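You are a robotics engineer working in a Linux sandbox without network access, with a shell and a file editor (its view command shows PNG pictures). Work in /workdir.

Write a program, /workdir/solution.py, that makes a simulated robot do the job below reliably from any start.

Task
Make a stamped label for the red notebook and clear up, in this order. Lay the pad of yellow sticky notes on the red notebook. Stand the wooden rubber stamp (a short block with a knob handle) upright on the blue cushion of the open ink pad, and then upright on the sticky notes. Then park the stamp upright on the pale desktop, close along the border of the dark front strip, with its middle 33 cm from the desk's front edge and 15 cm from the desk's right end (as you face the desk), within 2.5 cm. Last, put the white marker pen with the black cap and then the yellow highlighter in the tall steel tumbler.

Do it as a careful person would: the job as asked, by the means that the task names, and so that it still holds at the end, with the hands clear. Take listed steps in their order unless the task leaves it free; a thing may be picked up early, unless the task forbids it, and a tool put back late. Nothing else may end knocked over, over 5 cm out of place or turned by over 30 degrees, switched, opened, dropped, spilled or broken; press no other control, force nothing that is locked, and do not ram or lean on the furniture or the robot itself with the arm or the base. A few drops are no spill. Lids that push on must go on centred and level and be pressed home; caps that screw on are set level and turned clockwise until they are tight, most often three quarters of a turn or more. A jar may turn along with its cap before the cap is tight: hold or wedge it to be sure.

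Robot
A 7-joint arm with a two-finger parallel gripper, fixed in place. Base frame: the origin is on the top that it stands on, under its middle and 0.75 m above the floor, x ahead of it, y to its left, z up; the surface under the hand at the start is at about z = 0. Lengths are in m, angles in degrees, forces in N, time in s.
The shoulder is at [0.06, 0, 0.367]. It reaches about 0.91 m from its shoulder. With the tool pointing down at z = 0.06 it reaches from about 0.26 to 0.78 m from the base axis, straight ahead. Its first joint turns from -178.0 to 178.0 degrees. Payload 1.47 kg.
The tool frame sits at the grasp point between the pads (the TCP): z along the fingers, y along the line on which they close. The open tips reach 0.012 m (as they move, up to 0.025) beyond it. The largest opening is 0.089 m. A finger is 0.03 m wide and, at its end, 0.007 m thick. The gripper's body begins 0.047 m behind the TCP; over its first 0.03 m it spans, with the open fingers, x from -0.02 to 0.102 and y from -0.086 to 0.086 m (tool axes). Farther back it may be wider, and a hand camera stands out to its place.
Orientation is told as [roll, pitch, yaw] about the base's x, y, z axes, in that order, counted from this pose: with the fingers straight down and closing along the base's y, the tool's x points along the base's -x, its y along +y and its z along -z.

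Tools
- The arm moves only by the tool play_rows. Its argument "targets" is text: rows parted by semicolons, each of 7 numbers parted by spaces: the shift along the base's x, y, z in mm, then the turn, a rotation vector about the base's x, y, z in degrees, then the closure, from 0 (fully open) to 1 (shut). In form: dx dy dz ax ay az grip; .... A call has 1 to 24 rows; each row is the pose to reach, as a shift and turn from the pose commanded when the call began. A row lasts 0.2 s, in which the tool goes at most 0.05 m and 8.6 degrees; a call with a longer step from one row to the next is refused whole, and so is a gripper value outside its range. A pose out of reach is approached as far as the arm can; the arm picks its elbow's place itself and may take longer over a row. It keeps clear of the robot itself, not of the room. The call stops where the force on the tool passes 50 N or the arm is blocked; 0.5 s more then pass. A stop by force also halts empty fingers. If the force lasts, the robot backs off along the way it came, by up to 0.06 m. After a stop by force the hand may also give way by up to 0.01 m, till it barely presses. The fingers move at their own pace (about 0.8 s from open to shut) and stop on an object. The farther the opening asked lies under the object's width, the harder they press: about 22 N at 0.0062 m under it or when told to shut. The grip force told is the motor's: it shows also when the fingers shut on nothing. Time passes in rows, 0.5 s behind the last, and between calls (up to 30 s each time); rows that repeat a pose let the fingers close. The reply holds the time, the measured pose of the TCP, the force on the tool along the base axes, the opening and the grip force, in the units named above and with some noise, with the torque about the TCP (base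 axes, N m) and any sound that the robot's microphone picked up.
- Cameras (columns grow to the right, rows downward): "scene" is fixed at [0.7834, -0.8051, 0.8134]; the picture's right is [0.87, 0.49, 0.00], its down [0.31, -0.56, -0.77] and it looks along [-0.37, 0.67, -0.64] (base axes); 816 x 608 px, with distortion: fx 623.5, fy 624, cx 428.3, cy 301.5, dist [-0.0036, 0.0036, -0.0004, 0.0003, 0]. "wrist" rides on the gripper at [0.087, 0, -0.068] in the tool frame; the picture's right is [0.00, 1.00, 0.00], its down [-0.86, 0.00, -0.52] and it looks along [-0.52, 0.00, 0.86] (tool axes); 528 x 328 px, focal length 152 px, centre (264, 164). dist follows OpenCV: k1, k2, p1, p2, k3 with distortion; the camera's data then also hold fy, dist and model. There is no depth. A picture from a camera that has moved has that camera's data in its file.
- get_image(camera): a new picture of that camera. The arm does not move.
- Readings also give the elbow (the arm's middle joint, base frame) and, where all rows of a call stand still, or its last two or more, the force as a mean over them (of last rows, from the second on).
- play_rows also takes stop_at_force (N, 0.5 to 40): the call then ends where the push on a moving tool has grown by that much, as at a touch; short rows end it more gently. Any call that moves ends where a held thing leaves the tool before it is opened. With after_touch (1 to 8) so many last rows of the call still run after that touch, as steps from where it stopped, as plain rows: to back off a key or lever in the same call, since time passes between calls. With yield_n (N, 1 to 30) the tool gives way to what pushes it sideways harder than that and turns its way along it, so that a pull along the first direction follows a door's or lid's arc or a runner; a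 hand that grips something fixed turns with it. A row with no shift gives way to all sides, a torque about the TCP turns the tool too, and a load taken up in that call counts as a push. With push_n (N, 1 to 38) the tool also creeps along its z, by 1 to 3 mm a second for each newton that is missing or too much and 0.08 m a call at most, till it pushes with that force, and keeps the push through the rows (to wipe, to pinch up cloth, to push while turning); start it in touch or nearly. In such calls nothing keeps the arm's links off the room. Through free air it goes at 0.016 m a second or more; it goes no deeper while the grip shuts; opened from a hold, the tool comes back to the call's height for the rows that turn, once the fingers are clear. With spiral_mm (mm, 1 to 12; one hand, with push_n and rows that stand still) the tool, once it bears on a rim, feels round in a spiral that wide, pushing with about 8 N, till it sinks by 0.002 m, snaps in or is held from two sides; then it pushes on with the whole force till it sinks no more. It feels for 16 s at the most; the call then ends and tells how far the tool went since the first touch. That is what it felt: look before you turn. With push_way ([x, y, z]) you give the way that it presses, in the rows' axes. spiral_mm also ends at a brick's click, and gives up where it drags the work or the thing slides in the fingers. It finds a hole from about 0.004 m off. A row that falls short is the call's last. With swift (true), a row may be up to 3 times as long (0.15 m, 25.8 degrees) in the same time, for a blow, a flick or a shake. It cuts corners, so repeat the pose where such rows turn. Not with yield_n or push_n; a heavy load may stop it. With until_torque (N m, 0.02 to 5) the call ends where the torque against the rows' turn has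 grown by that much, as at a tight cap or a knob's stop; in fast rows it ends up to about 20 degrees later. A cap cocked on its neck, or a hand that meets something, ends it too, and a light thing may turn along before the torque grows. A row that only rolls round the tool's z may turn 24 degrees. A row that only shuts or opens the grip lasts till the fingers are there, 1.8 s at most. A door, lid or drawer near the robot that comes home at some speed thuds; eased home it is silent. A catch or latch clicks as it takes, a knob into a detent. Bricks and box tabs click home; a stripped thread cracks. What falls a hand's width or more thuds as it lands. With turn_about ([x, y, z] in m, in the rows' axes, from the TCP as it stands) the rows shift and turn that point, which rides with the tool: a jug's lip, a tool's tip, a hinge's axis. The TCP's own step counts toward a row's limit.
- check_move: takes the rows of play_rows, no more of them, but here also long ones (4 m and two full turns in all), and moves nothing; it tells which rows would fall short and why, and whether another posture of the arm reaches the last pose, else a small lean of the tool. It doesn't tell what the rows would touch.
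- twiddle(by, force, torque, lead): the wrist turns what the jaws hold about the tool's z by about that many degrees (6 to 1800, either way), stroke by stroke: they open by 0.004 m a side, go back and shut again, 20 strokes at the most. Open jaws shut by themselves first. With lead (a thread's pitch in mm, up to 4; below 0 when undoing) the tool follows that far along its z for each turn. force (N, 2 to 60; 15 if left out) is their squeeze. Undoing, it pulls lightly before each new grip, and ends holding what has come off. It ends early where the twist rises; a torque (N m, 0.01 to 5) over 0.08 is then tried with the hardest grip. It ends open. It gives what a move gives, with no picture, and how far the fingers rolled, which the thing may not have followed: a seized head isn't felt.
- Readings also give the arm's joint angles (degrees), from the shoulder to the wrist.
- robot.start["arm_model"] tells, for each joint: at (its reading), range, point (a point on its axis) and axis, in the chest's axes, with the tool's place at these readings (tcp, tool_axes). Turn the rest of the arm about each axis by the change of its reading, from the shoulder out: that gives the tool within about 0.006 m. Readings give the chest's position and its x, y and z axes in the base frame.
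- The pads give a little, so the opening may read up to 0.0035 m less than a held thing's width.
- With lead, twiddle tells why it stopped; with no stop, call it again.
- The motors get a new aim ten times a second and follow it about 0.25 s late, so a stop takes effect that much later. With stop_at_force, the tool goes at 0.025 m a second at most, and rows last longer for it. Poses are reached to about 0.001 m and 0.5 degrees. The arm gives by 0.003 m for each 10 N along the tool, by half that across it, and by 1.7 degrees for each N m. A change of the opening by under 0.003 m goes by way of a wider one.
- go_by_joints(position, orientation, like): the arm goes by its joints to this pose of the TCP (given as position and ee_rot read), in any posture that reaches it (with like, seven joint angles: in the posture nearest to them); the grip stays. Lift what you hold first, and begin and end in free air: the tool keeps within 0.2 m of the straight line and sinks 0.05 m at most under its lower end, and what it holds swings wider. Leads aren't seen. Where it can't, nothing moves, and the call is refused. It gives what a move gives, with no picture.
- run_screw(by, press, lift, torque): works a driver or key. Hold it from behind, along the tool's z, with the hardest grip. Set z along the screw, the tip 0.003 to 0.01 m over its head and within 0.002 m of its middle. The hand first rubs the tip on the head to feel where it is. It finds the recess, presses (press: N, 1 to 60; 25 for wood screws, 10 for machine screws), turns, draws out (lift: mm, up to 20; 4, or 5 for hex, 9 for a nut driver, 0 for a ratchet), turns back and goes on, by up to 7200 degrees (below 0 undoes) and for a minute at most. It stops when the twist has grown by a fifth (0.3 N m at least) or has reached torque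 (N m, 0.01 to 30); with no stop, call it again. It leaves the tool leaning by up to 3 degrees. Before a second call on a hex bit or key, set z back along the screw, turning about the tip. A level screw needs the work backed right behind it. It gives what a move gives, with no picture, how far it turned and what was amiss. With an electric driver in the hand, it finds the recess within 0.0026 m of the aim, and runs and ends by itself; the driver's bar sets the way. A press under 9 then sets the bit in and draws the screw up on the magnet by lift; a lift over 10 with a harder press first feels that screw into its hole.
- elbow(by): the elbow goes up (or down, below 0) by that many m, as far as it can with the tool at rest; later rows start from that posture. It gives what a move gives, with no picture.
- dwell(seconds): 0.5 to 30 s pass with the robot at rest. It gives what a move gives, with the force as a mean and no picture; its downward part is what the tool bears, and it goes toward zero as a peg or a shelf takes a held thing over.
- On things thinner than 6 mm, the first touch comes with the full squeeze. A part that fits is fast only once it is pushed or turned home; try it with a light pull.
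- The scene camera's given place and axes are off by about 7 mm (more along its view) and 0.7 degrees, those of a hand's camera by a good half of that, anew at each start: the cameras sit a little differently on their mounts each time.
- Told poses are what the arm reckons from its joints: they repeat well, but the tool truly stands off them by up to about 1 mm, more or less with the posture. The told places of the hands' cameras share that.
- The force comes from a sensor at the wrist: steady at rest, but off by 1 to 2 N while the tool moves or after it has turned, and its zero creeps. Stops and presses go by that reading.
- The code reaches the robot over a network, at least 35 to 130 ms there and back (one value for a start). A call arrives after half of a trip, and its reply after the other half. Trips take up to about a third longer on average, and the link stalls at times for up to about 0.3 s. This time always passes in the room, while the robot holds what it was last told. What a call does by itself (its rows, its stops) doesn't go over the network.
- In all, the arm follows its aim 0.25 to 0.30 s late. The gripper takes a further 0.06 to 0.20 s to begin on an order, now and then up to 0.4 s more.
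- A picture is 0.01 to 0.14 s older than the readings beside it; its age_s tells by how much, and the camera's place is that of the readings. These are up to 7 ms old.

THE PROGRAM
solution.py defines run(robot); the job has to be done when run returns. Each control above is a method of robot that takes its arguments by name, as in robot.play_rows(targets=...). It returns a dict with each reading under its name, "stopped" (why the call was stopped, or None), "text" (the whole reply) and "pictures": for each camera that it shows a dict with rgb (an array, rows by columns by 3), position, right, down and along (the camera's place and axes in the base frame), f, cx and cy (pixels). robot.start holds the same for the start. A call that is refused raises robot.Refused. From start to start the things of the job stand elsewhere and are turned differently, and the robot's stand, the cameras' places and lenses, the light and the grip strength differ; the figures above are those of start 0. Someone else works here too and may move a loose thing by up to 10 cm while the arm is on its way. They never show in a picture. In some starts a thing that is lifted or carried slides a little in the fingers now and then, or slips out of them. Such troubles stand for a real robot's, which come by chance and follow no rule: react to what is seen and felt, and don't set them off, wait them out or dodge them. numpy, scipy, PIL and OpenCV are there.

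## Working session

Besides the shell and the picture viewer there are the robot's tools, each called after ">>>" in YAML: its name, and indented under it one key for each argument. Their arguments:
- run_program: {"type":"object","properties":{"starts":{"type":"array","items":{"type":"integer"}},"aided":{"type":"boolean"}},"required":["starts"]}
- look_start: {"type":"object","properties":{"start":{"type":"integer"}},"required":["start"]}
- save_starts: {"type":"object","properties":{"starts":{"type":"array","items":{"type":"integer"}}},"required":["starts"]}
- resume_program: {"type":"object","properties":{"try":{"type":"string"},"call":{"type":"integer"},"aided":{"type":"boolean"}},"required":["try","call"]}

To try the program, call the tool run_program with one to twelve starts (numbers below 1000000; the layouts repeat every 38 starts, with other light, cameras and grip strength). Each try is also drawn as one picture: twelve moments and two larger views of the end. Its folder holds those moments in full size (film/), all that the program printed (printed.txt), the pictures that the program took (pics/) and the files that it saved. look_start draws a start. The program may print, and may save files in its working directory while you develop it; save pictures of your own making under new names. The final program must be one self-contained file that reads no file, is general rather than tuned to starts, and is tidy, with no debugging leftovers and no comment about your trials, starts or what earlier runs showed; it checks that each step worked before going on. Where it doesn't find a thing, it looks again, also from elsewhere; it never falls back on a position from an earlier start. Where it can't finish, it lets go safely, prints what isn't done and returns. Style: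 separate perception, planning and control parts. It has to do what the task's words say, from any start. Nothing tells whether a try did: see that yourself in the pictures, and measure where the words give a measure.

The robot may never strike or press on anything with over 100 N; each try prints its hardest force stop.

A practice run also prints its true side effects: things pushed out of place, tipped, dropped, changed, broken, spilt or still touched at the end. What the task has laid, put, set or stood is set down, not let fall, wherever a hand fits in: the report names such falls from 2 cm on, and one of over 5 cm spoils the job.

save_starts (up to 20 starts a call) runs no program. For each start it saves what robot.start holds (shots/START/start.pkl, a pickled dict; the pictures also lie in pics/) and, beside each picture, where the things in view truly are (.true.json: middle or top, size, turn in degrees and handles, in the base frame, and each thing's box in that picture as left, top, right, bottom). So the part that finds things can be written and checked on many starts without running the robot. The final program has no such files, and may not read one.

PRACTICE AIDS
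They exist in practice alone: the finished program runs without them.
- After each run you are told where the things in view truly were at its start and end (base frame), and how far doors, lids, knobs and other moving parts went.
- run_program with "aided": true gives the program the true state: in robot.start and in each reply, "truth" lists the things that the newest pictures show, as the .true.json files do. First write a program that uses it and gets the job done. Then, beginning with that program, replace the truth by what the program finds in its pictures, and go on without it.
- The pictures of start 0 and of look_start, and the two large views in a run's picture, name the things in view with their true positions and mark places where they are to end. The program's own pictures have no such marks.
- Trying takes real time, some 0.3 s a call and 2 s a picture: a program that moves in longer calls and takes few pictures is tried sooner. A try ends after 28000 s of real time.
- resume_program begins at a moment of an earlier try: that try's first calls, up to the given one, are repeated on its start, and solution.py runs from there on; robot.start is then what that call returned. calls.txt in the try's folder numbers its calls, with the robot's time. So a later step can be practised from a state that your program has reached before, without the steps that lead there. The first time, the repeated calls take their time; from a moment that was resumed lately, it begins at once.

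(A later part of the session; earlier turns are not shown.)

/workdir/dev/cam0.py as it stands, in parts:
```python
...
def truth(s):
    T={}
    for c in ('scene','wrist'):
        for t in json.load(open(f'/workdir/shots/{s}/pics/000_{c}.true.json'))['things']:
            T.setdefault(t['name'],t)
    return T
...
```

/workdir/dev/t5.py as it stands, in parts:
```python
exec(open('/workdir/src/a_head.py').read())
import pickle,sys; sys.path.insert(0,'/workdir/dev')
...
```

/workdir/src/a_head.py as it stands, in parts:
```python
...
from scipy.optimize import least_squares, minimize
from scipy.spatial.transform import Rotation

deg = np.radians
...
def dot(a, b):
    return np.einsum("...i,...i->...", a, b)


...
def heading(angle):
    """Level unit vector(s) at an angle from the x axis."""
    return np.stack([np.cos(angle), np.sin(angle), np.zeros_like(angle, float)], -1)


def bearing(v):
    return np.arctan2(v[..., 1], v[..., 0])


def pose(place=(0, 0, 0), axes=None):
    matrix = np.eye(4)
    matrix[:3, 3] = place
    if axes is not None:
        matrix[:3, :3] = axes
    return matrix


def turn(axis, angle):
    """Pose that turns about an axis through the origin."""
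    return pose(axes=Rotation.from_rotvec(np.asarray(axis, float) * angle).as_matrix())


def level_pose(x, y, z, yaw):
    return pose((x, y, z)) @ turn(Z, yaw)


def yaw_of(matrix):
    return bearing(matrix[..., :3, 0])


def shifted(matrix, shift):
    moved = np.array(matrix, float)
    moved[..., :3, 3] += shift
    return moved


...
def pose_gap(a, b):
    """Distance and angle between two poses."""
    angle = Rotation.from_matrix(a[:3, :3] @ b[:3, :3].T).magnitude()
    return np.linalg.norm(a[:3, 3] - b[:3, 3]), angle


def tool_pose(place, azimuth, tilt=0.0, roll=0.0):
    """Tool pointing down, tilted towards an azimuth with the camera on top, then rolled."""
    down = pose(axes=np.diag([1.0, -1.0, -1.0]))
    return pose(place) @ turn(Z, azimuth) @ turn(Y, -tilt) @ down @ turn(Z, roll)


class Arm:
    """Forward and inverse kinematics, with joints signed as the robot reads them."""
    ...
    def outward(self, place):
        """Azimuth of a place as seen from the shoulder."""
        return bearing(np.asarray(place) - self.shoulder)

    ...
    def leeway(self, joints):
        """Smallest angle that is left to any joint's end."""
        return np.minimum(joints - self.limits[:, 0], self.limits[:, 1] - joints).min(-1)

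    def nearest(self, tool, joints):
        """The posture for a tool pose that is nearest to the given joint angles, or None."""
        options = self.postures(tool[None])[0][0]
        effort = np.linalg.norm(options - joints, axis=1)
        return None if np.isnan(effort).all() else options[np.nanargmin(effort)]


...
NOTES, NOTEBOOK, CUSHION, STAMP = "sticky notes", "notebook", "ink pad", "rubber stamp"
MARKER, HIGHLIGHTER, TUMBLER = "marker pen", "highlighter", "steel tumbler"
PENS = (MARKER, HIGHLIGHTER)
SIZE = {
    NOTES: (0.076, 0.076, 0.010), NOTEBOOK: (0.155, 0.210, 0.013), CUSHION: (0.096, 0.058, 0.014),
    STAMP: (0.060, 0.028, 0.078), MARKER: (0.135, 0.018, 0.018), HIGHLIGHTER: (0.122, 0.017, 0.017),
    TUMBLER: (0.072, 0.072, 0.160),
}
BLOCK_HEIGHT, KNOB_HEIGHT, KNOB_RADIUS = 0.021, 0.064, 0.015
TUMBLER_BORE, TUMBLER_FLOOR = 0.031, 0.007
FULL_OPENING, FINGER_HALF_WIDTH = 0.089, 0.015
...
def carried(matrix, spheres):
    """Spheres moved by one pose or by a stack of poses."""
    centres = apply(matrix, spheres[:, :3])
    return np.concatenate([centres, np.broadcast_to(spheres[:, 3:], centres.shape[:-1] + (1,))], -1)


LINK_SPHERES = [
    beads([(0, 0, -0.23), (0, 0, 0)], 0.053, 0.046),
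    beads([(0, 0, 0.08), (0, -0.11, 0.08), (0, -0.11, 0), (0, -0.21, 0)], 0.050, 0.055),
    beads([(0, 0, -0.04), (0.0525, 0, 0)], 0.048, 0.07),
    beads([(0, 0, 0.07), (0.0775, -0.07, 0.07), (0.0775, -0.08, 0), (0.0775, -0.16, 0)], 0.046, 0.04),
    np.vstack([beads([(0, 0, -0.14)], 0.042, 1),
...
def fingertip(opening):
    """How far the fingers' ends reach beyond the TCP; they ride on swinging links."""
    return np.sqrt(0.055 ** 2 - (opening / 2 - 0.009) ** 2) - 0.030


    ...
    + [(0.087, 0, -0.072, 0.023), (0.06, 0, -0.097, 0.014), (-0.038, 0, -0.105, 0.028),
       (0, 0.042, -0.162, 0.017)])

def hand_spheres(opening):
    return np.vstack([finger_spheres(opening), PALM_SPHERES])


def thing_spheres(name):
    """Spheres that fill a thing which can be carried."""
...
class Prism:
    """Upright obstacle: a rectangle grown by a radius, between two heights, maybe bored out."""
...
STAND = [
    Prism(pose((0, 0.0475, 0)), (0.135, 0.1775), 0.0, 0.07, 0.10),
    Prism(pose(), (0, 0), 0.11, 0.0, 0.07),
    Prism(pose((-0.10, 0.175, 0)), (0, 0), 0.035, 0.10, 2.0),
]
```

View /workdir/dev/v.jpg

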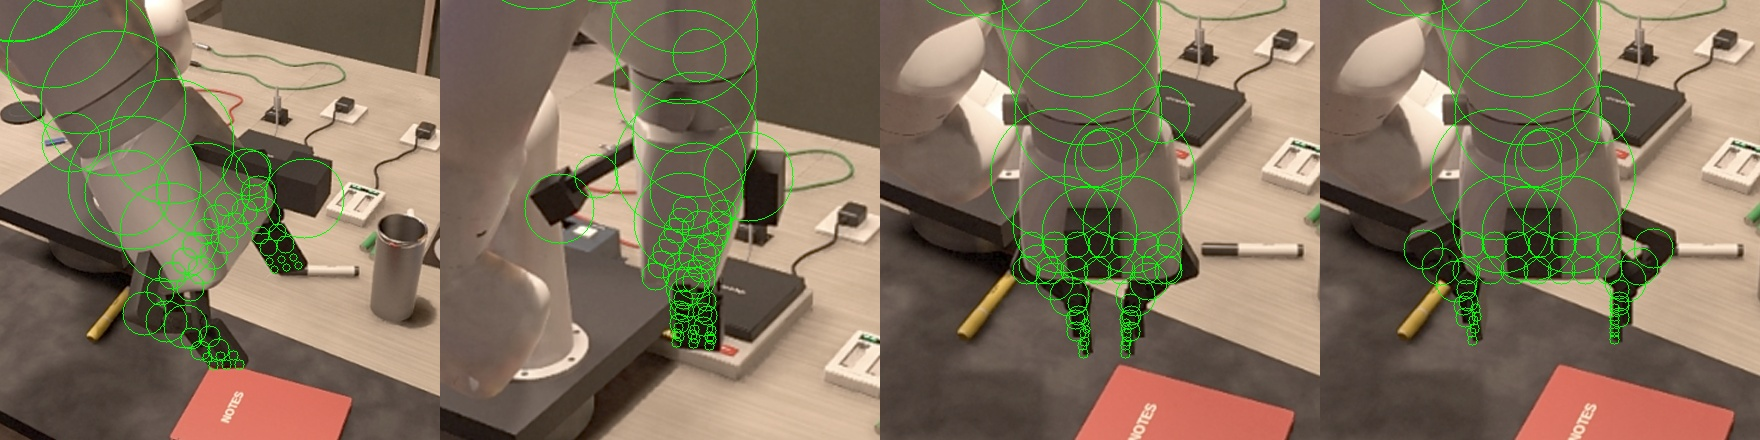

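```bash
cd /workdir; sed -i 's/(0, 0.042, -0.162, 0.017)/(0, -0.042, -0.162, 0.017)/' src/a_head.py
cat > src/c_plan.py <<'E'


# =============================================================================
# Planning
# =============================================================================

@dataclass
class Load:
    """What rides on the wrist: the hand at some opening and maybe a thing in it."""
    opening: float
    name: str = None
    in_hand: np.ndarray = None

    def held_spheres(self):
        return carried(self.in_hand, thing_spheres(self.name))


@dataclass
class Station:
    """A working pose with its posture, and the pose close by from which it is entered."""
    tool: np.ndarray
    joints: np.ndarray
    hover: np.ndarray
    hover_joints: np.ndarray


def thing_prisms(name, place):
    """The obstacles that a thing makes."""
    length, width, height = SIZE[name]
    top = place[2, 3] + height
    if name == TUMBLER:
        return [Prism(place, (0, 0), width / 2, 0, top, TUMBLER_BORE)]
    if name == CUSHION:
        case = (length / 2 + 0.006, width / 2 + 0.006)
        return [Prism(place, case, 0, 0, top + 0.002), Prism(place @ pose((0, 0.072, 0)), case, 0, 0, 0.012)]
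    if name == NOTEBOOK:
        return [Prism(place, (length / 2 + 0.002, width / 2), 0, 0, top + 0.002)]
    spheres = carried(place, thing_spheres(name))
    frame = turn(Z, yaw_of(place))
    local = spheres[:, :3] @ frame[:3, :3]
    low, high = (local - spheres[:, 3:]).min(0), (local + spheres[:, 3:]).max(0)
    return [Prism(frame @ pose((low + high) / 2), tuple((high - low)[:2] / 2), 0, 0, high[2])]


def least_gap(spheres, prisms):
    gaps = [(prism.distance(spheres[..., :3]) - spheres[..., 3]).min(-1) for prism in prisms]
    return np.min(gaps, 0)


def mutual_gap(a, b):
    squares = (dot(a[..., :3], a[..., :3])[..., :, None] + dot(b[..., :3], b[..., :3])[..., None, :]
               - 2 * a[..., :3] @ np.swapaxes(b[..., :3], -1, -2))
    return (np.sqrt(np.maximum(squares, 0)) - a[..., :, None, 3] - b[..., None, :, 3]).min((-1, -2))


def shortfall(value, wanted):
    """Cost that is 0 from the wanted value on and 1 at zero."""
    return np.clip(1 - value / wanted, 0, None) ** 2


class Planner:
    """Rates poses and finds paths among the things that the world model knows.

    Gaps are told in four columns: to the desktop, from the hand to obstacles,
    from the held thing to obstacles, and from the arm to obstacles or itself.
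    """

    LEAST_GAPS = np.array([-0.001, 0.002, 0.001, 0.004])
    TRAVEL_GAPS = np.array([0.03, 0.02, 0.02, 0.015])
    SWIVELS = deg([0, -30, 30])
    JOINT_WEIGHTS = np.array([1.0, 1.5, 0.7, 1.0, 0.4, 0.6, 0.25])

    def __init__(self, arm, world):
        self.arm, self.world = arm, world
        self.random = np.random.default_rng(0)

    def obstacles(self, *ignored):
        prisms = STAND + self.world.desk.clutter()
        for name, place in self.world.places().items():
            if name not in ignored:
                prisms += thing_prisms(name, place)
        return prisms

    def _hand_gaps(self, tools, load, prisms):
        hand = carried(tools, hand_spheres(load.opening))
        floor = (hand[..., 2] - hand[..., 3]).min(-1)
        held_gap = np.ones_like(floor)
        if load.name:
            held = carried(tools, load.held_spheres())
            floor = np.minimum(floor, (held[..., 2] - held[..., 3]).min(-1))
            held_gap = least_gap(held, prisms)
        return np.stack([floor, least_gap(hand, prisms), held_gap], -1)

    def _arm_gap(self, frames, load, prisms):
        links = [carried(frames[..., k, :, :], spheres) for k, spheres in enumerate(LINK_SPHERES)]
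        hand = hand_spheres(load.opening)
        hand = hand[hand[:, 3] > 0.01]
        if load.name:
            hand = np.vstack([hand, load.held_spheres()])
        hand = carried(frames[..., 6, :, :], hand)
        moving = np.concatenate(links[1:], -2)
        return np.min([
            least_gap(moving, prisms), (moving[..., 2] - moving[..., 3]).min(-1),
            mutual_gap(np.concatenate(links[:3], -2), np.concatenate(links[4:] + [hand], -2)),
            mutual_gap(np.concatenate(links[3:5], -2), hand) + 0.005], 0)

    def gaps(self, joints, load, prisms):
        frames = self.arm.frames(joints)
        return np.concatenate([self._hand_gaps(frames[..., 6, :, :], load, prisms),
                               self._arm_gap(frames, load, prisms)[..., None]], -1)

    def rate(self, tools, load, prisms):
        """Best posture and its cost for each tool pose; the cost is inf where there is none."""
        joints, costs = np.full((len(tools), 7), np.nan), np.full(len(tools), np.inf)
        hand = self._hand_gaps(tools, load, prisms)
        free = np.flatnonzero((hand >= self.LEAST_GAPS[:3]).all(1))
        if not len(free):
            return joints, costs
        options, swivels = self.arm.postures(tools[free], self.SWIVELS)
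        valid = ~np.isnan(options[..., 0]) & (np.abs(swivels) < deg(70))
        angles = options[valid]
        gap = self._arm_gap(self.arm.frames(angles), load, prisms)
        cost = np.full(valid.shape, np.inf)
        cost[valid] = np.where(gap < self.LEAST_GAPS[3], np.inf, (
            3 * shortfall(gap, 0.05) + 3 * shortfall(self.arm.leeway(angles), deg(25))
            + 3 * shortfall(self.arm.bend(angles), deg(30)) + swivels[valid] ** 2
            + 2 * np.clip(np.abs(angles[:, 4]) - deg(80), 0, None)))
        joints[free] = options[np.arange(len(free)), cost.argmin(1)]
        costs[free] = cost.min(1) + 2 * shortfall(hand[free, 1:], 0.02).sum(1)
        return joints, costs

    def _keeps_clear(self, path, load, prisms, margins):
        """Whether a path keeps its margins; near its ends, the ends' own gaps are allowed."""
        gaps = self.gaps(path, load, prisms)
        places = self.arm.tool(path)[:, :3, 3]
        needed = np.broadcast_to(margins, gaps.shape)
        for end in (0, -1):
            away = np.linalg.norm(places - places[end], axis=1)[:, None]
            needed = np.minimum(needed, gaps[end] - 0.002 + 0.08 * away)
        return bool((gaps >= needed).all())

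    def line(self, joints, shift, load, prisms):
        """The posture after a straight shift of the tool, or None if that is barred."""
        start, path = self.arm.tool(joints), [joints]
        for part in np.linspace(0, 1, int(np.linalg.norm(shift) / 0.015) + 2)[1:]:
            step = self.arm.nearest(shifted(start, part * shift), path[-1])
            if step is None or np.abs(step - path[-1]).max() > deg(30) or self.arm.leeway(step) < deg(2):
                return None
            path.append(step)
        clear = ((self.gaps(path[-1], load, prisms) >= self.LEAST_GAPS).all()
                 and self._keeps_clear(np.array(path), load, prisms, self.LEAST_GAPS + 0.001))
        return path[-1] if clear else None

    def way_out(self, joints, shifts, load, prisms):
        """The first of some shifts that is free, with the posture after it; or None."""
        for shift in shifts:
            end = self.line(joints, shift, load, prisms)
            if end is not None:
                return shift, end
        return None

    def _leg_is_free(self, start, end, load, prisms):
        path = np.linspace(start, end, int(np.abs((end - start) * self.JOINT_WEIGHTS).max() / deg(1.2)) + 3)
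        if load.name:
            inside = self.world.desk.inset(self.arm.tool(path)[:, :3, 3])
            if inside.min() < min(0.06, inside[0], inside[-1]) - 0.02:
                return False
        return self._keeps_clear(path, load, prisms, self.TRAVEL_GAPS)

    def _detours(self, start, goal):
        """Postures above both ends and on the way between them."""
        postures = []
        for joints in (start, goal, (start + goal) / 2):
            tool = self.arm.tool(joints)
            out = heading(self.arm.outward(tool[:3, 3]))
            reach = (tool[:3, 3] - self.arm.shoulder) @ out
            for rise, draw in itertools.product((0.05, 0.12, 0.22), (0, 0.5)):
                postures.append(self.arm.nearest(shifted(tool, rise * Z + draw * (0.5 - reach) * out), joints))
            for height in (0.3, 0.45):
                place = (self.arm.shoulder + 0.45 * out) * (1, 1, 0) + height * Z
                ready = self.arm.postures(tool_pose(place, bearing(out))[None], np.zeros(1))[0][0, 0]
                postures.append(np.append(ready[:6], joints[6]))
        return [p for p in postures if p is not None and not np.isnan(p).any()]

    def route(self, start, goal, load, prisms):
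        """Postures that lead from start to goal by straight joint moves, or None."""
        if self._leg_is_free(start, goal, load, prisms):
            return [goal]
        nodes, tested = [start, goal], {(0, 1): False}
        extra = self._detours(start, goal)
        for _ in range(3):
            nodes += [p for p in extra if self.arm.leeway(p) > deg(3)
                      and (self.gaps(p, load, prisms) >= self.TRAVEL_GAPS).all()]
            chain = self._shortest_chain(np.array(nodes), tested, load, prisms)
            if chain:
                return chain
            picks = self.random.integers(len(nodes), size=(40, 2))
            extra = np.array(nodes)[picks].mean(1) + self.random.normal(0, deg(14), (40, 7))
        return None

    def _shortest_chain(self, nodes, tested, load, prisms):
        """Lazy roadmap search from node 0 to node 1: legs are tested only when they are used."""
        lengths = np.linalg.norm((nodes[:, None] - nodes) * self.JOINT_WEIGHTS, axis=-1) + 0.25
        while True:
            for (a, b), free in tested.items():
                if not free:
                    lengths[a, b] = lengths[b, a] = np.inf
            total, before = dijkstra(lengths, indices=0, return_predecessors=True)
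            if np.isinf(total[1]):
                return None
            chain = [1]
            while chain[0] != 0:
                chain.insert(0, before[chain[0]])
            for leg in (tuple(sorted(pair)) for pair in zip(chain, chain[1:])):
                if leg not in tested:
                    tested[leg] = self._leg_is_free(nodes[leg[0]], nodes[leg[1]], load, prisms)
                if not tested[leg]:
                    break
            else:
                return list(nodes[chain[1:]])
E
python3 - <<'E'
s=open('/workdir/src/a_head.py').read()
s=s.replace("from scipy.spatial.transform","from scipy.sparse.csgraph import dijkstra\nfrom scipy.spatial.transform")
s=s.replace('''    def nearest(self, tool''','''    def bend(self, joints):
        """How far the elbow is from being stretched."""
        return (joints[..., 3] - np.arctan2(self.UPPER_OFFSET, self.UPPER)
                - np.arctan2(self.FORE_OFFSET, self.FORE))

    def nearest(self, tool''')
open('/workdir/src/a_head.py','w').write(s)
E
cat > src/d_control.py <<'E'


# =============================================================================
# Control
# =============================================================================

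class Controller:
    """Makes the robot's calls and keeps its latest readings."""

    TOOL_DOWN = np.diag([-1.0, 1.0, -1.0])
    MOST_ROWS = 24

    def __init__(self, robot, arm):
        self.robot, self.arm = robot, arm
        self.readings = robot.start
        self.aim = self.tool
        self.closure = 1 - min(self.opening / FULL_OPENING, 1)

    @property
    def tool(self):
        turned = Rotation.from_euler("xyz", self.readings["ee_rot"], degrees=True).as_matrix()
        return pose(self.readings["position"], turned @ self.TOOL_DOWN)

    @property
    def joints(self):
        return deg(self.readings["joint angles"])

    @property
    def opening(self):
        return self.readings["finger_gap"]

    def _settle(self, reply, target):
        """Takes in a reply; tells whether the tool came to its target."""
        self.readings = reply
        distance, angle = pose_gap(self.tool, target)
        arrived = not reply["stopped"] and distance < 0.004 and angle < deg(2)
        self.aim = target if arrived else self.tool
        return arrived

    def _rows(self, targets):
        rows = []
        for target in targets:
            shift = 1000 * (target[:3, 3] - self.aim[:3, 3])
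            spin = Rotation.from_matrix(target[:3, :3] @ self.aim[:3, :3].T).as_rotvec(degrees=True)
            rows.append(" ".join(f"{value:.3f}" for value in (*shift, *spin, self.closure)))
        return "; ".join(rows)

    def slide(self, target, step=0.025, touch=None):
        """Moves the tool in a straight line; tells whether it arrived.

        With touch, the move ends where the push on the tool has grown by that force.
        """
        start = self.aim
        distance, angle = pose_gap(start, target)
        count = int(max(distance / step, angle / deg(6))) + 1
        spin = Rotation.from_matrix(target[:3, :3] @ start[:3, :3].T).as_rotvec()
        targets = [pose(start[:3, 3] + part * (target[:3, 3] - start[:3, 3]),
                        Rotation.from_rotvec(part * spin).as_matrix() @ start[:3, :3])
                   for part in np.linspace(0, 1, count + 1)[1:]]
        options = {"stop_at_force": touch} if touch else {}
        for first in range(0, count, self.MOST_ROWS):
            batch = targets[first:first + self.MOST_ROWS]
            if not self._settle(self.robot.play_rows(targets=self._rows(batch), **options), batch[-1]):
                return False
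        return True

    def swing(self, joints):
        """Moves by the joints to a posture; tells whether the tool arrived."""
        target = self.arm.tool(joints)
        angles = Rotation.from_matrix(target[:3, :3] @ self.TOOL_DOWN).as_euler("xyz", degrees=True)
        try:
            reply = self.robot.go_by_joints(position=target[:3, 3].tolist(), orientation=angles.tolist(),
                                            like=np.degrees(joints).tolist())
        except self.robot.Refused:
            return False
        return self._settle(reply, target)

    def set_opening(self, opening):
        self.closure = float(np.clip(1 - opening / FULL_OPENING, 0, 1))
        self._settle(self.robot.play_rows(targets=self._rows([self.aim])), self.aim)

    def picture(self, camera):
        return self.robot.get_image(camera=camera)["pictures"][camera]
E
cat > dev/spy.py <<'E'


class Spy:
    """Development only: logs the calls."""
    def __init__(s, robot):
        s._r = robot; s.start = robot.start; s.Refused = robot.Refused; s.log = []; s.truth = {}; s.watch=None; s.last=robot.start
        s._truth(robot.start); s.log.append(('start', {}, robot.start)); s.n=0
    def _truth(s, r):
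        for t in r.get('truth') or []: s.truth[t['name']] = t
    def __getattr__(s, name):
        f = getattr(s._r, name)
        def call(**kw):
            s.n+=1
            try: r = f(**kw)
            except s.Refused as e:
                print('   #%d REFUSED'%s.n, name, str(e)[:200], {k:np.round(v,3).tolist() for k,v in kw.items() if k!='targets'}); raise
            s._truth(r); s.log.append((name, kw, r))
            if 'position' in r:
                s.last=r
                std={'stopped','text','time_s','position','ee_rot','force','wrist_torque','finger_gap','grasp_force','joint angles','elbow','chest position','chest axes','truth','pictures',"joints allow a turn about the tool's z of"}
                x = {k:v for k,v in r.items() if k not in std}
                dq = ' dq%.0f'%np.abs(np.array(kw['like'])-r['joint angles']).max() if 'like' in kw else ''
                w=''
                if s.watch in s.truth and r.get('truth'):
                    t=s.truth[s.watch]; R=Rotation.from_euler('xyz',r['ee_rot'],degrees=True).as_matrix()@np.diag([-1.,1,-1])
                    w=' | %s y%.0f t%s in %s'%(t['centre'],t['yaw'],t['tilt'],np.round(1000*R.T@(np.array(t['centre'])-r['position'])).astype(int).tolist())
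                print('   #%d %s t%.1f p%s F%s g%.1f/%.0f q%s%s %s %s%s' % (s.n,name[:4], r['time_s'], np.round(np.array(r['position'])*1000).astype(int).tolist(), r['force'], r['finger_gap']*1000, r['grasp_force'], np.round(r['joint angles']).astype(int).tolist(), dq, r['stopped'] or '', x or '', w))
            return r
        return call
    def dump(s):
        import pickle
        pickle.dump(s.log, open('log.pkl', 'wb'))
E
cat > dev/e3.py <<'E'

class Desk0:
    def __init__(s,yaw): s.f=turn(Z,yaw)
    def clutter(s): return [Prism(s.f@pose((0,.66,0)),(2,.5),0,0,.05)]
    def inset(s,p): return (p@s.f[:3,:3])[...,1]+.4
class World0:
    def __init__(s,spy): s.spy=spy; s.desk=Desk0(deg(spy.truth[STAMP]['yaw']))
    def places(s):
        o={}
        for n,t in s.spy.truth.items():
            if n in SIZE:
                c=np.array(t.get('centre') or t['top'])
                z=c[2] if n in PENS else (0 if n==CUSHION else t['foot_top_z'][0])
                o[n]=level_pose(c[0],c[1],z,deg(t['yaw']))
        return o
def run(robot):
    robot=Spy(robot); arm=Arm(robot.start); C=Controller(robot,arm); W=World0(robot); P=Planner(arm,W)
    def goto(tool,load,ign=()):
        q,c=P.rate(tool[None],load,P.obstacles(*ign)); assert np.isfinite(c[0])
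        for w in P.route(C.joints,q[0],load,P.obstacles(*ign)): print('swing',C.swing(w))
    # pens: marker dropped from high, highlighter low
    for name,end,h in ((MARKER,-1,.20),(HIGHLIGHTER,1,.165)):
        robot.watch=name
        p=W.places()[name]; L=SIZE[name][0]
        g=p@pose((end*(L/2-.02),0,0)); t=deg(45)
        T=tool_pose(g[:3,3],yaw_of(p)+(np.pi if end>0 else 0),t); T=T@pose((.015,0,-fingertip(.017))); T=shifted(T,(0,0,.001-g[2,3]))
        C.set_opening(.04); H=T@pose((0,0,-.07)); goto(H,Load(.04)); C.picture('wrist')
        C.slide(T,touch=6); C.set_opening(0); load=Load(.017,name,np.linalg.inv(T)@p)
        C.slide(shifted(T,.05*Z)); C.picture('wrist')
        tp=W.places()[TUMBLER][:3,3]
        R=tool_pose((0,0,0),0,t)@load.in_hand
        T2=tool_pose((0,0,0),deg(90),t,np.pi); c=(T2@np.linalg.inv(T)@g)[:3,3]; T2=shifted(T2,tp+h*Z-c)
        goto(shifted(T2,(.30-h)*Z),load,[name]); C.picture('wrist'); C.picture('scene')
        C.slide(T2,touch=4); C.picture('wrist'); C.picture('scene'); C.set_opening(.026); C.slide(shifted(T2,.06*Z)); 
        goto(tool_pose(tp+[-.04,0,.22],0),Load(.03),[name]); C.picture('wrist')
    # drag the notes
    robot.watch=NOTES; p=W.places()[NOTES]; az=arm.outward(p[:3,3]); C.set_opening(0)
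    T=tool_pose(p[:3,3]+[0,0,.036],az,deg(45)); goto(shifted(T,.04*Z),Load(0.),PENS); C.slide(shifted(T,.006*Z)); C.slide(shifted(T,-.006*Z),step=.0015,touch=3); C.slide(shifted(C.aim,-.0015*Z))
    C.slide(shifted(C.aim,-.05*heading(az)),step=.008); C.slide(shifted(C.aim,.05*Z)); C.set_opening(.089)
    p=W.places()[NOTES]; az=yaw_of(p)+np.pi; t=deg(45)
    T=tool_pose(p[:3,3]-.026*heading(az)+Z*(.0012+fingertip(.076)*np.cos(t)+.015*np.sin(t)),az,t); goto(T@pose((0,0,-.07)),Load(.089),PENS); C.picture('wrist')
    C.slide(T,touch=6); C.set_opening(0); load=Load(.076,NOTES,np.linalg.inv(T)@p); C.slide(shifted(T,.05*Z)); C.picture('wrist')
    G=W.places()[NOTEBOOK]@pose((0,0,.013)); G=level_pose(*G[:3,3],yaw_of(p)); T2=G@np.linalg.inv(load.in_hand)
    goto(shifted(T2,.05*Z),load,PENS+(NOTES,)); C.picture('wrist'); C.slide(shifted(T2,.006*Z)); C.slide(shifted(T2,-.006*Z),step=.0015,touch=3); C.set_opening(.089); C.slide(C.aim@pose((0,0,-.07))); C.picture('wrist')
    robot.watch=STAMP
    for tilt,G in ((30,level_pose(.713,.104,.014,deg(30))),(30,level_pose(.453,-.243,.023,0)),(45,level_pose(.75,-.07,0,0))):
        p=W.places()[STAMP]; T=tool_pose(p[:3,3]+KNOB_HEIGHT*Z,yaw_of(p),deg(tilt))@pose((0,0,-.008))
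        C.set_opening(.065); goto(T@pose((0,0,-.07)),Load(.065),PENS); C.picture('wrist'); C.slide(T,touch=6); C.set_opening(0); load=Load(.03,STAMP,np.linalg.inv(T)@p)
        C.slide(shifted(T,.05*Z)); C.picture('wrist'); T2=G@np.linalg.inv(load.in_hand)
        goto(shifted(T2,.05*Z),load,PENS+(STAMP,)); C.picture('wrist'); C.slide(shifted(T2,.006*Z)); C.slide(shifted(T2,-.006*Z),step=.0015,touch=3); C.set_opening(.065); C.slide(C.aim@pose((0,0,-.07))); C.picture('wrist')
    robot.dump()
E
cat src/a_head.py src/c_plan.py src/d_control.py dev/spy.py dev/e3.py > solution.py
```

```text
(no output)
```

>>> run_program:
  starts: [0]
  aided: true

```text
start 0: the program crashed; ended at 1 s after 1 calls; force stops 0; side effects: none; picture: runs/006_start0/film.png
truly, at the start (base frame, m): sticky notes middle [0.655, -0.348, 0.005], turned 160.0 degrees; notebook middle [0.453, -0.243, 0.007], turned 99.0 degrees; rubber stamp middle [0.756, -0.152, 0.039], turned 0.0 degrees; ink pad top [0.713, 0.104, 0.014], turned -150.0 degrees; marker pen middle [0.375, 0.082, 0.009], turned -151.0 degrees; steel tumbler middle [0.516, 0.063, 0.08], turned 106.0 degrees; highlighter middle [0.139, -0.174, 0.009], turned -82.0 degrees
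truly, at the end (base frame, m): sticky notes middle [0.655, -0.348, 0.005], turned 160.0 degrees; notebook middle [0.453, -0.243, 0.007], turned 99.0 degrees; rubber stamp middle [0.756, -0.152, 0.039], turned 0.0 degrees; ink pad top [0.713, 0.104, 0.014], turned -150.0 degrees; marker pen middle [0.375, 0.082, 0.009], turned -151.0 degrees; steel tumbler middle [0.516, 0.063, 0.08], turned 106.0 degrees; highlighter middle [0.139, -0.174, 0.009], turned -82.0 degrees
   #1 play t1.2 p[298, 117, 469] F[-0.1, 0.1, 0.0] g40.4/0 q[59, -44, -20, 127, -14, 95, -136]  {'mean force': [0.01, 0.06, 0.02]} | [0.375, 0.082, 0.009] y-151 t0 in [-76, -35, 460]
Traceback (most recent call last):
  File "solution.py", line 688, in run
    C.set_opening(.04); H=T@pose((0,0,-.07)); goto(H,Load(.04)); C.picture('wrist')
                                              ~~~~^^^^^^^^^^^^^
  File "solution.py", line 680, in goto
    q,c=P.rate(tool[None],load,P.obstacles(*ign)); assert np.isfinite(c[0])
                                                          ~~~~~~~~~~~^^^^^^
AssertionError
```

```bash
cd /workdir; cut -c1-260 $(ls -d runs/* | tail -1)/printed.txt
```

```text
   #1 play t1.2 p[298, 117, 469] F[-0.1, 0.1, 0.0] g40.4/0 q[59, -44, -20, 127, -14, 95, -136]  {'mean force': [0.01, 0.06, 0.02]} | [0.375, 0.082, 0.009] y-151 t0 in [-76, -35, 460]
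Traceback (most recent call last):
  File "solution.py", line 688, in run
    C.set_opening(.04); H=T@pose((0,0,-.07)); goto(H,Load(.04)); C.picture('wrist')
                                              ~~~~^^^^^^^^^^^^^
  File "solution.py", line 680, in goto
    q,c=P.rate(tool[None],load,P.obstacles(*ign)); assert np.isfinite(c[0])
                                                          ~~~~~~~~~~~^^^^^^
AssertionError
```

```bash
cd /workdir && ls && ls src dev runs && cat src/a_head.py
```

```text
dev
pics
runs
shots
solution.py
src
start0
dev:
base.py
cam0.py
e1.py
e2.py
e3.py
kin0.py
m0.jpg
m12.jpg
m18.jpg
m24.jpg
m30.jpg
m36.jpg
m6.jpg
mont.py
spy.py
t1.py
t2.py
t3.py
t4.py
t5.py
tab.py
tab2.py
v.jpg
v2.jpg

runs:
002_start1
004_start0
005_start0
006_start0

src:
a_head.py
c_plan.py
d_control.py
"""Stamp a label for the red notebook and clear up the desk.

The file has five parts: geometry (poses and the arm's kinematics), perception
(pictures to poses of things), planning (grasps, postures and paths), control
(calls to the robot) and the job itself. Lengths are in metres and angles in
radians, except where the robot's interface asks for other units.
"""
import itertools
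from dataclasses import dataclass

import cv2
import numpy as np
from scipy import ndimage
from scipy.optimize import least_squares, minimize
from scipy.sparse.csgraph import dijkstra
from scipy.spatial.transform import Rotation

deg = np.radians
X, Y, Z = np.eye(3)


class Trouble(Exception):
    """A step didn't work; the caller may look again and retry."""


# =============================================================================
# Geometry
# =============================================================================

def unit(v):
    v = np.asarray(v, float)
    return v / np.maximum(np.linalg.norm(v, axis=-1, keepdims=True), 1e-12)


def dot(a, b):
    return np.einsum("...i,...i->...", a, b)


def wrap(angle, period=2 * np.pi):
    return (angle + period / 2) % period - period / 2


def heading(angle):
    """Level unit vector(s) at an angle from the x axis."""
    return np.stack([np.cos(angle), np.sin(angle), np.zeros_like(angle, float)], -1)


def bearing(v):
    return np.arctan2(v[..., 1], v[..., 0])


def pose(place=(0, 0, 0), axes=None):
    matrix = np.eye(4)
    matrix[:3, 3] = place
    if axes is not None:
        matrix[:3, :3] = axes
    return matrix


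def turn(axis, angle):
    """Pose that turns about an axis through the origin."""
    return pose(axes=Rotation.from_rotvec(np.asarray(axis, float) * angle).as_matrix())


def level_pose(x, y, z, yaw):
    return pose((x, y, z)) @ turn(Z, yaw)


def yaw_of(matrix):
    return bearing(matrix[..., :3, 0])


def shifted(matrix, shift):
    moved = np.array(matrix, float)
    moved[..., :3, 3] += shift
    return moved


def apply(matrix, points):
    """Points (n, 3) carried by one pose or by a stack of poses."""
    return points @ np.swapaxes(matrix[..., :3, :3], -1, -2) + matrix[..., None, :3, 3]


def pose_gap(a, b):
    """Distance and angle between two poses."""
    angle = Rotation.from_matrix(a[:3, :3] @ b[:3, :3].T).magnitude()
    return np.linalg.norm(a[:3, 3] - b[:3, 3]), angle


def tool_pose(place, azimuth, tilt=0.0, roll=0.0):
    """Tool pointing down, tilted towards an azimuth with the camera on top, then rolled."""
    down = pose(axes=np.diag([1.0, -1.0, -1.0]))
    return pose(place) @ turn(Z, azimuth) @ turn(Y, -tilt) @ down @ turn(Z, roll)


class Arm:
    """Forward and inverse kinematics, with joints signed as the robot reads them."""

    UPPER, UPPER_OFFSET = 0.293, 0.0525
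    FORE, FORE_OFFSET = 0.3425, 0.0775
    HAND, HAND_OFFSET = 0.247, 0.076
    LEAST_BEND = deg(4)
    WRIST_ANGLES = deg(np.arange(0, 360, 2.0))

    def __init__(self, start):
        model = start["arm_model"]
        self.shoulder = np.add(start["chest position"], model["point"][0])
        self.limits = deg(model["range"])
        self.links = [
            pose(offset) @ turn(X, deg(twist)) for offset, twist in (
                (self.shoulder, 0), ((0, 0, 0), -90), ((0, -self.UPPER, 0), 90),
                ((self.UPPER_OFFSET, 0, 0), 90), ((self.FORE_OFFSET, -self.FORE, 0), 90),
                ((0, 0, 0), 90), ((self.HAND_OFFSET, self.HAND, 0), -90))]

    def frames(self, joints):
        """Poses (..., 7, 4, 4) of the links; the last one is the tool's."""
        angles = np.array(joints, float)
        angles[..., 3] = np.pi - angles[..., 3]
        spins = np.zeros(angles.shape + (4, 4))
        spins[..., 0, 0] = spins[..., 1, 1] = np.cos(angles)
        spins[..., 1, 0] = np.sin(angles)
        spins[..., 0, 1] = -spins[..., 1, 0]
        spins[..., 2, 2] = spins[..., 3, 3] = 1
        frames, frame = [], np.eye(4)
        for k, link in enumerate(self.links):
            frame = frame @ link @ spins[..., k, :, :]
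            frames.append(frame)
        return np.stack(frames, -3)

    def tool(self, joints):
        return self.frames(joints)[..., 6, :, :]

    def outward(self, place):
        """Azimuth of a place as seen from the shoulder."""
        return bearing(np.asarray(place) - self.shoulder)

    def _triangle(self, wrist):
        """Line from shoulder to wrist, its normals, and the two links' angles to it."""
        upper = np.hypot(self.UPPER, self.UPPER_OFFSET)
        fore = np.hypot(self.FORE, self.FORE_OFFSET)
        span = np.linalg.norm(wrist - self.shoulder, axis=-1)
        line = (wrist - self.shoulder) / span[..., None]
        up = unit(Z - line * line[..., 2:])
        at_shoulder = np.arccos((upper ** 2 + span ** 2 - fore ** 2) / (2 * upper * span))
        at_wrist = np.arccos((fore ** 2 + span ** 2 - upper ** 2) / (2 * fore * span))
        at_wrist[at_shoulder + at_wrist < self.LEAST_BEND] = np.nan
        return (line, up, np.cross(line, up),
                at_shoulder + np.arctan2(self.UPPER_OFFSET, self.UPPER),
                at_wrist + np.arctan2(self.FORE_OFFSET, self.FORE))

    @np.errstate(invalid="ignore")
    def postures(self, tools, swivels=None):
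        """Joint angles (n, m, 7) and elbow swivels (n, m) for n tool poses; nan where none.

        The last joint's angle is swept. With swivels, only the postures nearest
        to these elbow angles are kept, for either way round of the wrist.
        """
        x, y, z, place = (tools[:, None, :3, k] for k in range(4))
        last = np.broadcast_to(np.tile(self.WRIST_ANGLES, 2), (len(tools), 2 * len(self.WRIST_ANGLES)))
        side = np.broadcast_to(np.repeat([1.0, -1.0], len(self.WRIST_ANGLES)), last.shape)

        def solve():
            offset = np.cos(last)[..., None] * x - np.sin(last)[..., None] * y
            axis6 = np.cross(offset, z)
            triangle = self._triangle(place - self.HAND * z - self.HAND_OFFSET * offset)
            line, up, across, _, fore_angle = triangle
            a, b = dot(up, axis6), dot(across, axis6)
            spread = np.arccos(dot(line, axis6) / np.tan(fore_angle) / np.hypot(a, b))
            return axis6, triangle, wrap(np.arctan2(b, a) + side * spread)

        axis6, (line, up, across, upper_angle, fore_angle), swivel = solve()
        if swivels is not None:
            wanted = np.tile(swivels, 2)[:, None]
            ways = np.repeat([1.0, -1.0], len(swivels))[:, None]

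            def nearest(miss):
                return np.argmin(np.nan_to_num(miss, nan=9), -1)[..., None]

            miss = np.where(side[:, None] == ways, abs(swivel[:, None] - wanted), np.nan)
            finer = last[0][nearest(miss)] + deg(np.linspace(-1, 1, 9))
            last, side = finer.reshape(len(tools), -1), np.repeat(ways, 9)
            miss = abs(solve()[2].reshape(finer.shape) - wanted)
            last, side = np.take_along_axis(finer, nearest(miss), -1)[..., 0], ways[:, 0]
            axis6, (line, up, across, upper_angle, fore_angle), swivel = solve()

        bulge = np.cos(swivel)[..., None] * up + np.sin(swivel)[..., None] * across
        axis3 = np.cos(upper_angle)[..., None] * line + np.sin(upper_angle)[..., None] * bulge
        axis5 = np.cos(fore_angle)[..., None] * line - np.sin(fore_angle)[..., None] * bulge
        axis4 = np.cross(bulge, line)
        axis2 = unit(np.cross(Z, axis3))
        axis2 = np.where(dot(axis2, axis4)[..., None] < 0, -axis2, axis2)

        def between(a, b, axis):
            return np.arctan2(dot(np.cross(a, b), axis), dot(a, b))

        joints = np.stack([
            between(Y, axis2, Z), between(Z, axis3, axis2), between(axis2, axis4, axis3),
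            upper_angle + fore_angle, between(axis4, axis6, axis5), between(axis5, z, axis6),
            wrap(last)], -1)
        joints[~(self.leeway(joints) > 0)] = np.nan
        return joints, swivel

    def leeway(self, joints):
        """Smallest angle that is left to any joint's end."""
        return np.minimum(joints - self.limits[:, 0], self.limits[:, 1] - joints).min(-1)

    def bend(self, joints):
        """How far the elbow is from being stretched."""
        return (joints[..., 3] - np.arctan2(self.UPPER_OFFSET, self.UPPER)
                - np.arctan2(self.FORE_OFFSET, self.FORE))

    def nearest(self, tool, joints):
        """The posture for a tool pose that is nearest to the given joint angles, or None."""
        options = self.postures(tool[None])[0][0]
        effort = np.linalg.norm(options - joints, axis=1)
        return None if np.isnan(effort).all() else options[np.nanargmin(effort)]


# Shapes. A thing's frame has its origin in the middle of its foot, x along its
# length and z up; a pen's origin is its middle, with x towards the cap.

NOTES, NOTEBOOK, CUSHION, STAMP = "sticky notes", "notebook", "ink pad", "rubber stamp"
MARKER, HIGHLIGHTER, TUMBLER = "marker pen", "highlighter", "steel tumbler"
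PENS = (MARKER, HIGHLIGHTER)
SIZE = {
    NOTES: (0.076, 0.076, 0.010), NOTEBOOK: (0.155, 0.210, 0.013), CUSHION: (0.096, 0.058, 0.014),
    STAMP: (0.060, 0.028, 0.078), MARKER: (0.135, 0.018, 0.018), HIGHLIGHTER: (0.122, 0.017, 0.017),
    TUMBLER: (0.072, 0.072, 0.160),
}
BLOCK_HEIGHT, KNOB_HEIGHT, KNOB_RADIUS = 0.021, 0.064, 0.015
TUMBLER_BORE, TUMBLER_FLOOR = 0.031, 0.007
FULL_OPENING, FINGER_HALF_WIDTH = 0.089, 0.015


def beads(path, radius, spacing):
    """Spheres (x, y, z, radius) strung along a polyline."""
    path = np.asarray(path, float)
    centres = [path[:1]]
    for a, b in zip(path, path[1:]):
        centres.append(np.linspace(a, b, int(np.ceil(np.linalg.norm(b - a) / spacing)) + 1)[1:])
    centres = np.vstack(centres)
    return np.column_stack([centres, np.full(len(centres), radius)])


def carried(matrix, spheres):
    """Spheres moved by one pose or by a stack of poses."""
    centres = apply(matrix, spheres[:, :3])
    return np.concatenate([centres, np.broadcast_to(spheres[:, 3:], centres.shape[:-1] + (1,))], -1)


LINK_SPHERES = [
    beads([(0, 0, -0.23), (0, 0, 0)], 0.053, 0.046),
    beads([(0, 0, 0.08), (0, -0.11, 0.08), (0, -0.11, 0), (0, -0.21, 0)], 0.050, 0.055),
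    beads([(0, 0, -0.04), (0.0525, 0, 0)], 0.048, 0.07),
    beads([(0, 0, 0.07), (0.0775, -0.07, 0.07), (0.0775, -0.08, 0), (0.0775, -0.16, 0)], 0.046, 0.04),
    np.vstack([beads([(0, 0, -0.14)], 0.042, 1),
               beads([(0, 0.03, -0.1), (0, 0.06, -0.07), (0, 0.06, 0)], 0.033, 0.035)]),
    beads([(0, 0, 0.03), (0, 0, -0.01), (0.076, -0.005, 0), (0.076, 0.085, 0)], 0.043, 0.04),
]


def fingertip(opening):
    """How far the fingers' ends reach beyond the TCP; they ride on swinging links."""
    return np.sqrt(0.055 ** 2 - (opening / 2 - 0.009) ** 2) - 0.030


def finger_spheres(opening):
    tip, face = fingertip(opening), opening / 2
    finger = [(x, face + 0.0035, tip - back, 0.0035)
              for x in (-0.0115, 0, 0.0115) for back in (0.0035, 0.011)]
    finger += [(x, face + 0.007, tip - back, 0.007) for x in (-0.008, 0.008) for back in (0.021, 0.032)]
    finger += [(0, face + 0.011, tip - 0.046, 0.014), (0, face + 0.02, tip - 0.059, 0.013),
               (0, face + 0.029, tip - 0.074, 0.013)]
    return np.vstack([finger, np.multiply(finger, (1, -1, 1, 1))])


PALM_SPHERES = np.array(
    [(x, y, -0.055, 0.009) for x in (-0.013, 0.013) for y in np.linspace(-0.045, 0.045, 7)]
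    + [(0, y, z, r) for z, r in ((-0.082, 0.031), (-0.12, 0.04)) for y in (-0.022, 0.022)]
    + [(0.087, 0, -0.072, 0.023), (0.06, 0, -0.097, 0.014), (-0.038, 0, -0.105, 0.028),
       (0, -0.042, -0.162, 0.017)])


def hand_spheres(opening):
    return np.vstack([finger_spheres(opening), PALM_SPHERES])


def thing_spheres(name):
    """Spheres that fill a thing which can be carried."""
    length, width, height = SIZE[name]
    if name in PENS:
        end = (length - width) / 2
        return beads([(-end, 0, 0), (end, 0, 0)], width / 2, 0.015)
    radius = min(height, BLOCK_HEIGHT) / 2
    spheres = [(x * (length / 2 - radius / 2), y * (width / 2 - radius / 2), radius, radius)
               for x in (-1, 0, 1) for y in (-1, 1)]
    if name == STAMP:
        spheres += [(0, 0, 0.04, 0.011), (0, 0, KNOB_HEIGHT, KNOB_RADIUS)]
    return np.array(spheres)


@dataclass
class Prism:
    """Upright obstacle: a rectangle grown by a radius, between two heights, maybe bored out."""
    frame: np.ndarray
    half: tuple
    radius: float
    bottom: float
    top: float
    bore: float = 0.0

    def distance(self, points):
        offset = points[..., :2] - self.frame[:2, 3]
        local = np.abs(offset @ heading(yaw_of(self.frame) + np.array([0, np.pi / 2]))[:, :2].T) - self.half
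        outside = np.maximum(local, 0)
        across = np.hypot(outside[..., 0], outside[..., 1]) + np.minimum(np.maximum(local[..., 0], local[..., 1]), 0)
        across = np.maximum(across - self.radius, self.bore - across) if self.bore else across - self.radius
        along = np.maximum(self.bottom - points[..., 2], points[..., 2] - self.top)
        return np.hypot(np.maximum(across, 0), np.maximum(along, 0)) + np.minimum(np.maximum(across, along), 0)


STAND = [
    Prism(pose((0, 0.0475, 0)), (0.135, 0.1775), 0.0, 0.07, 0.10),
    Prism(pose(), (0, 0), 0.11, 0.0, 0.07),
    Prism(pose((-0.10, 0.175, 0)), (0, 0), 0.035, 0.10, 2.0),
]
```

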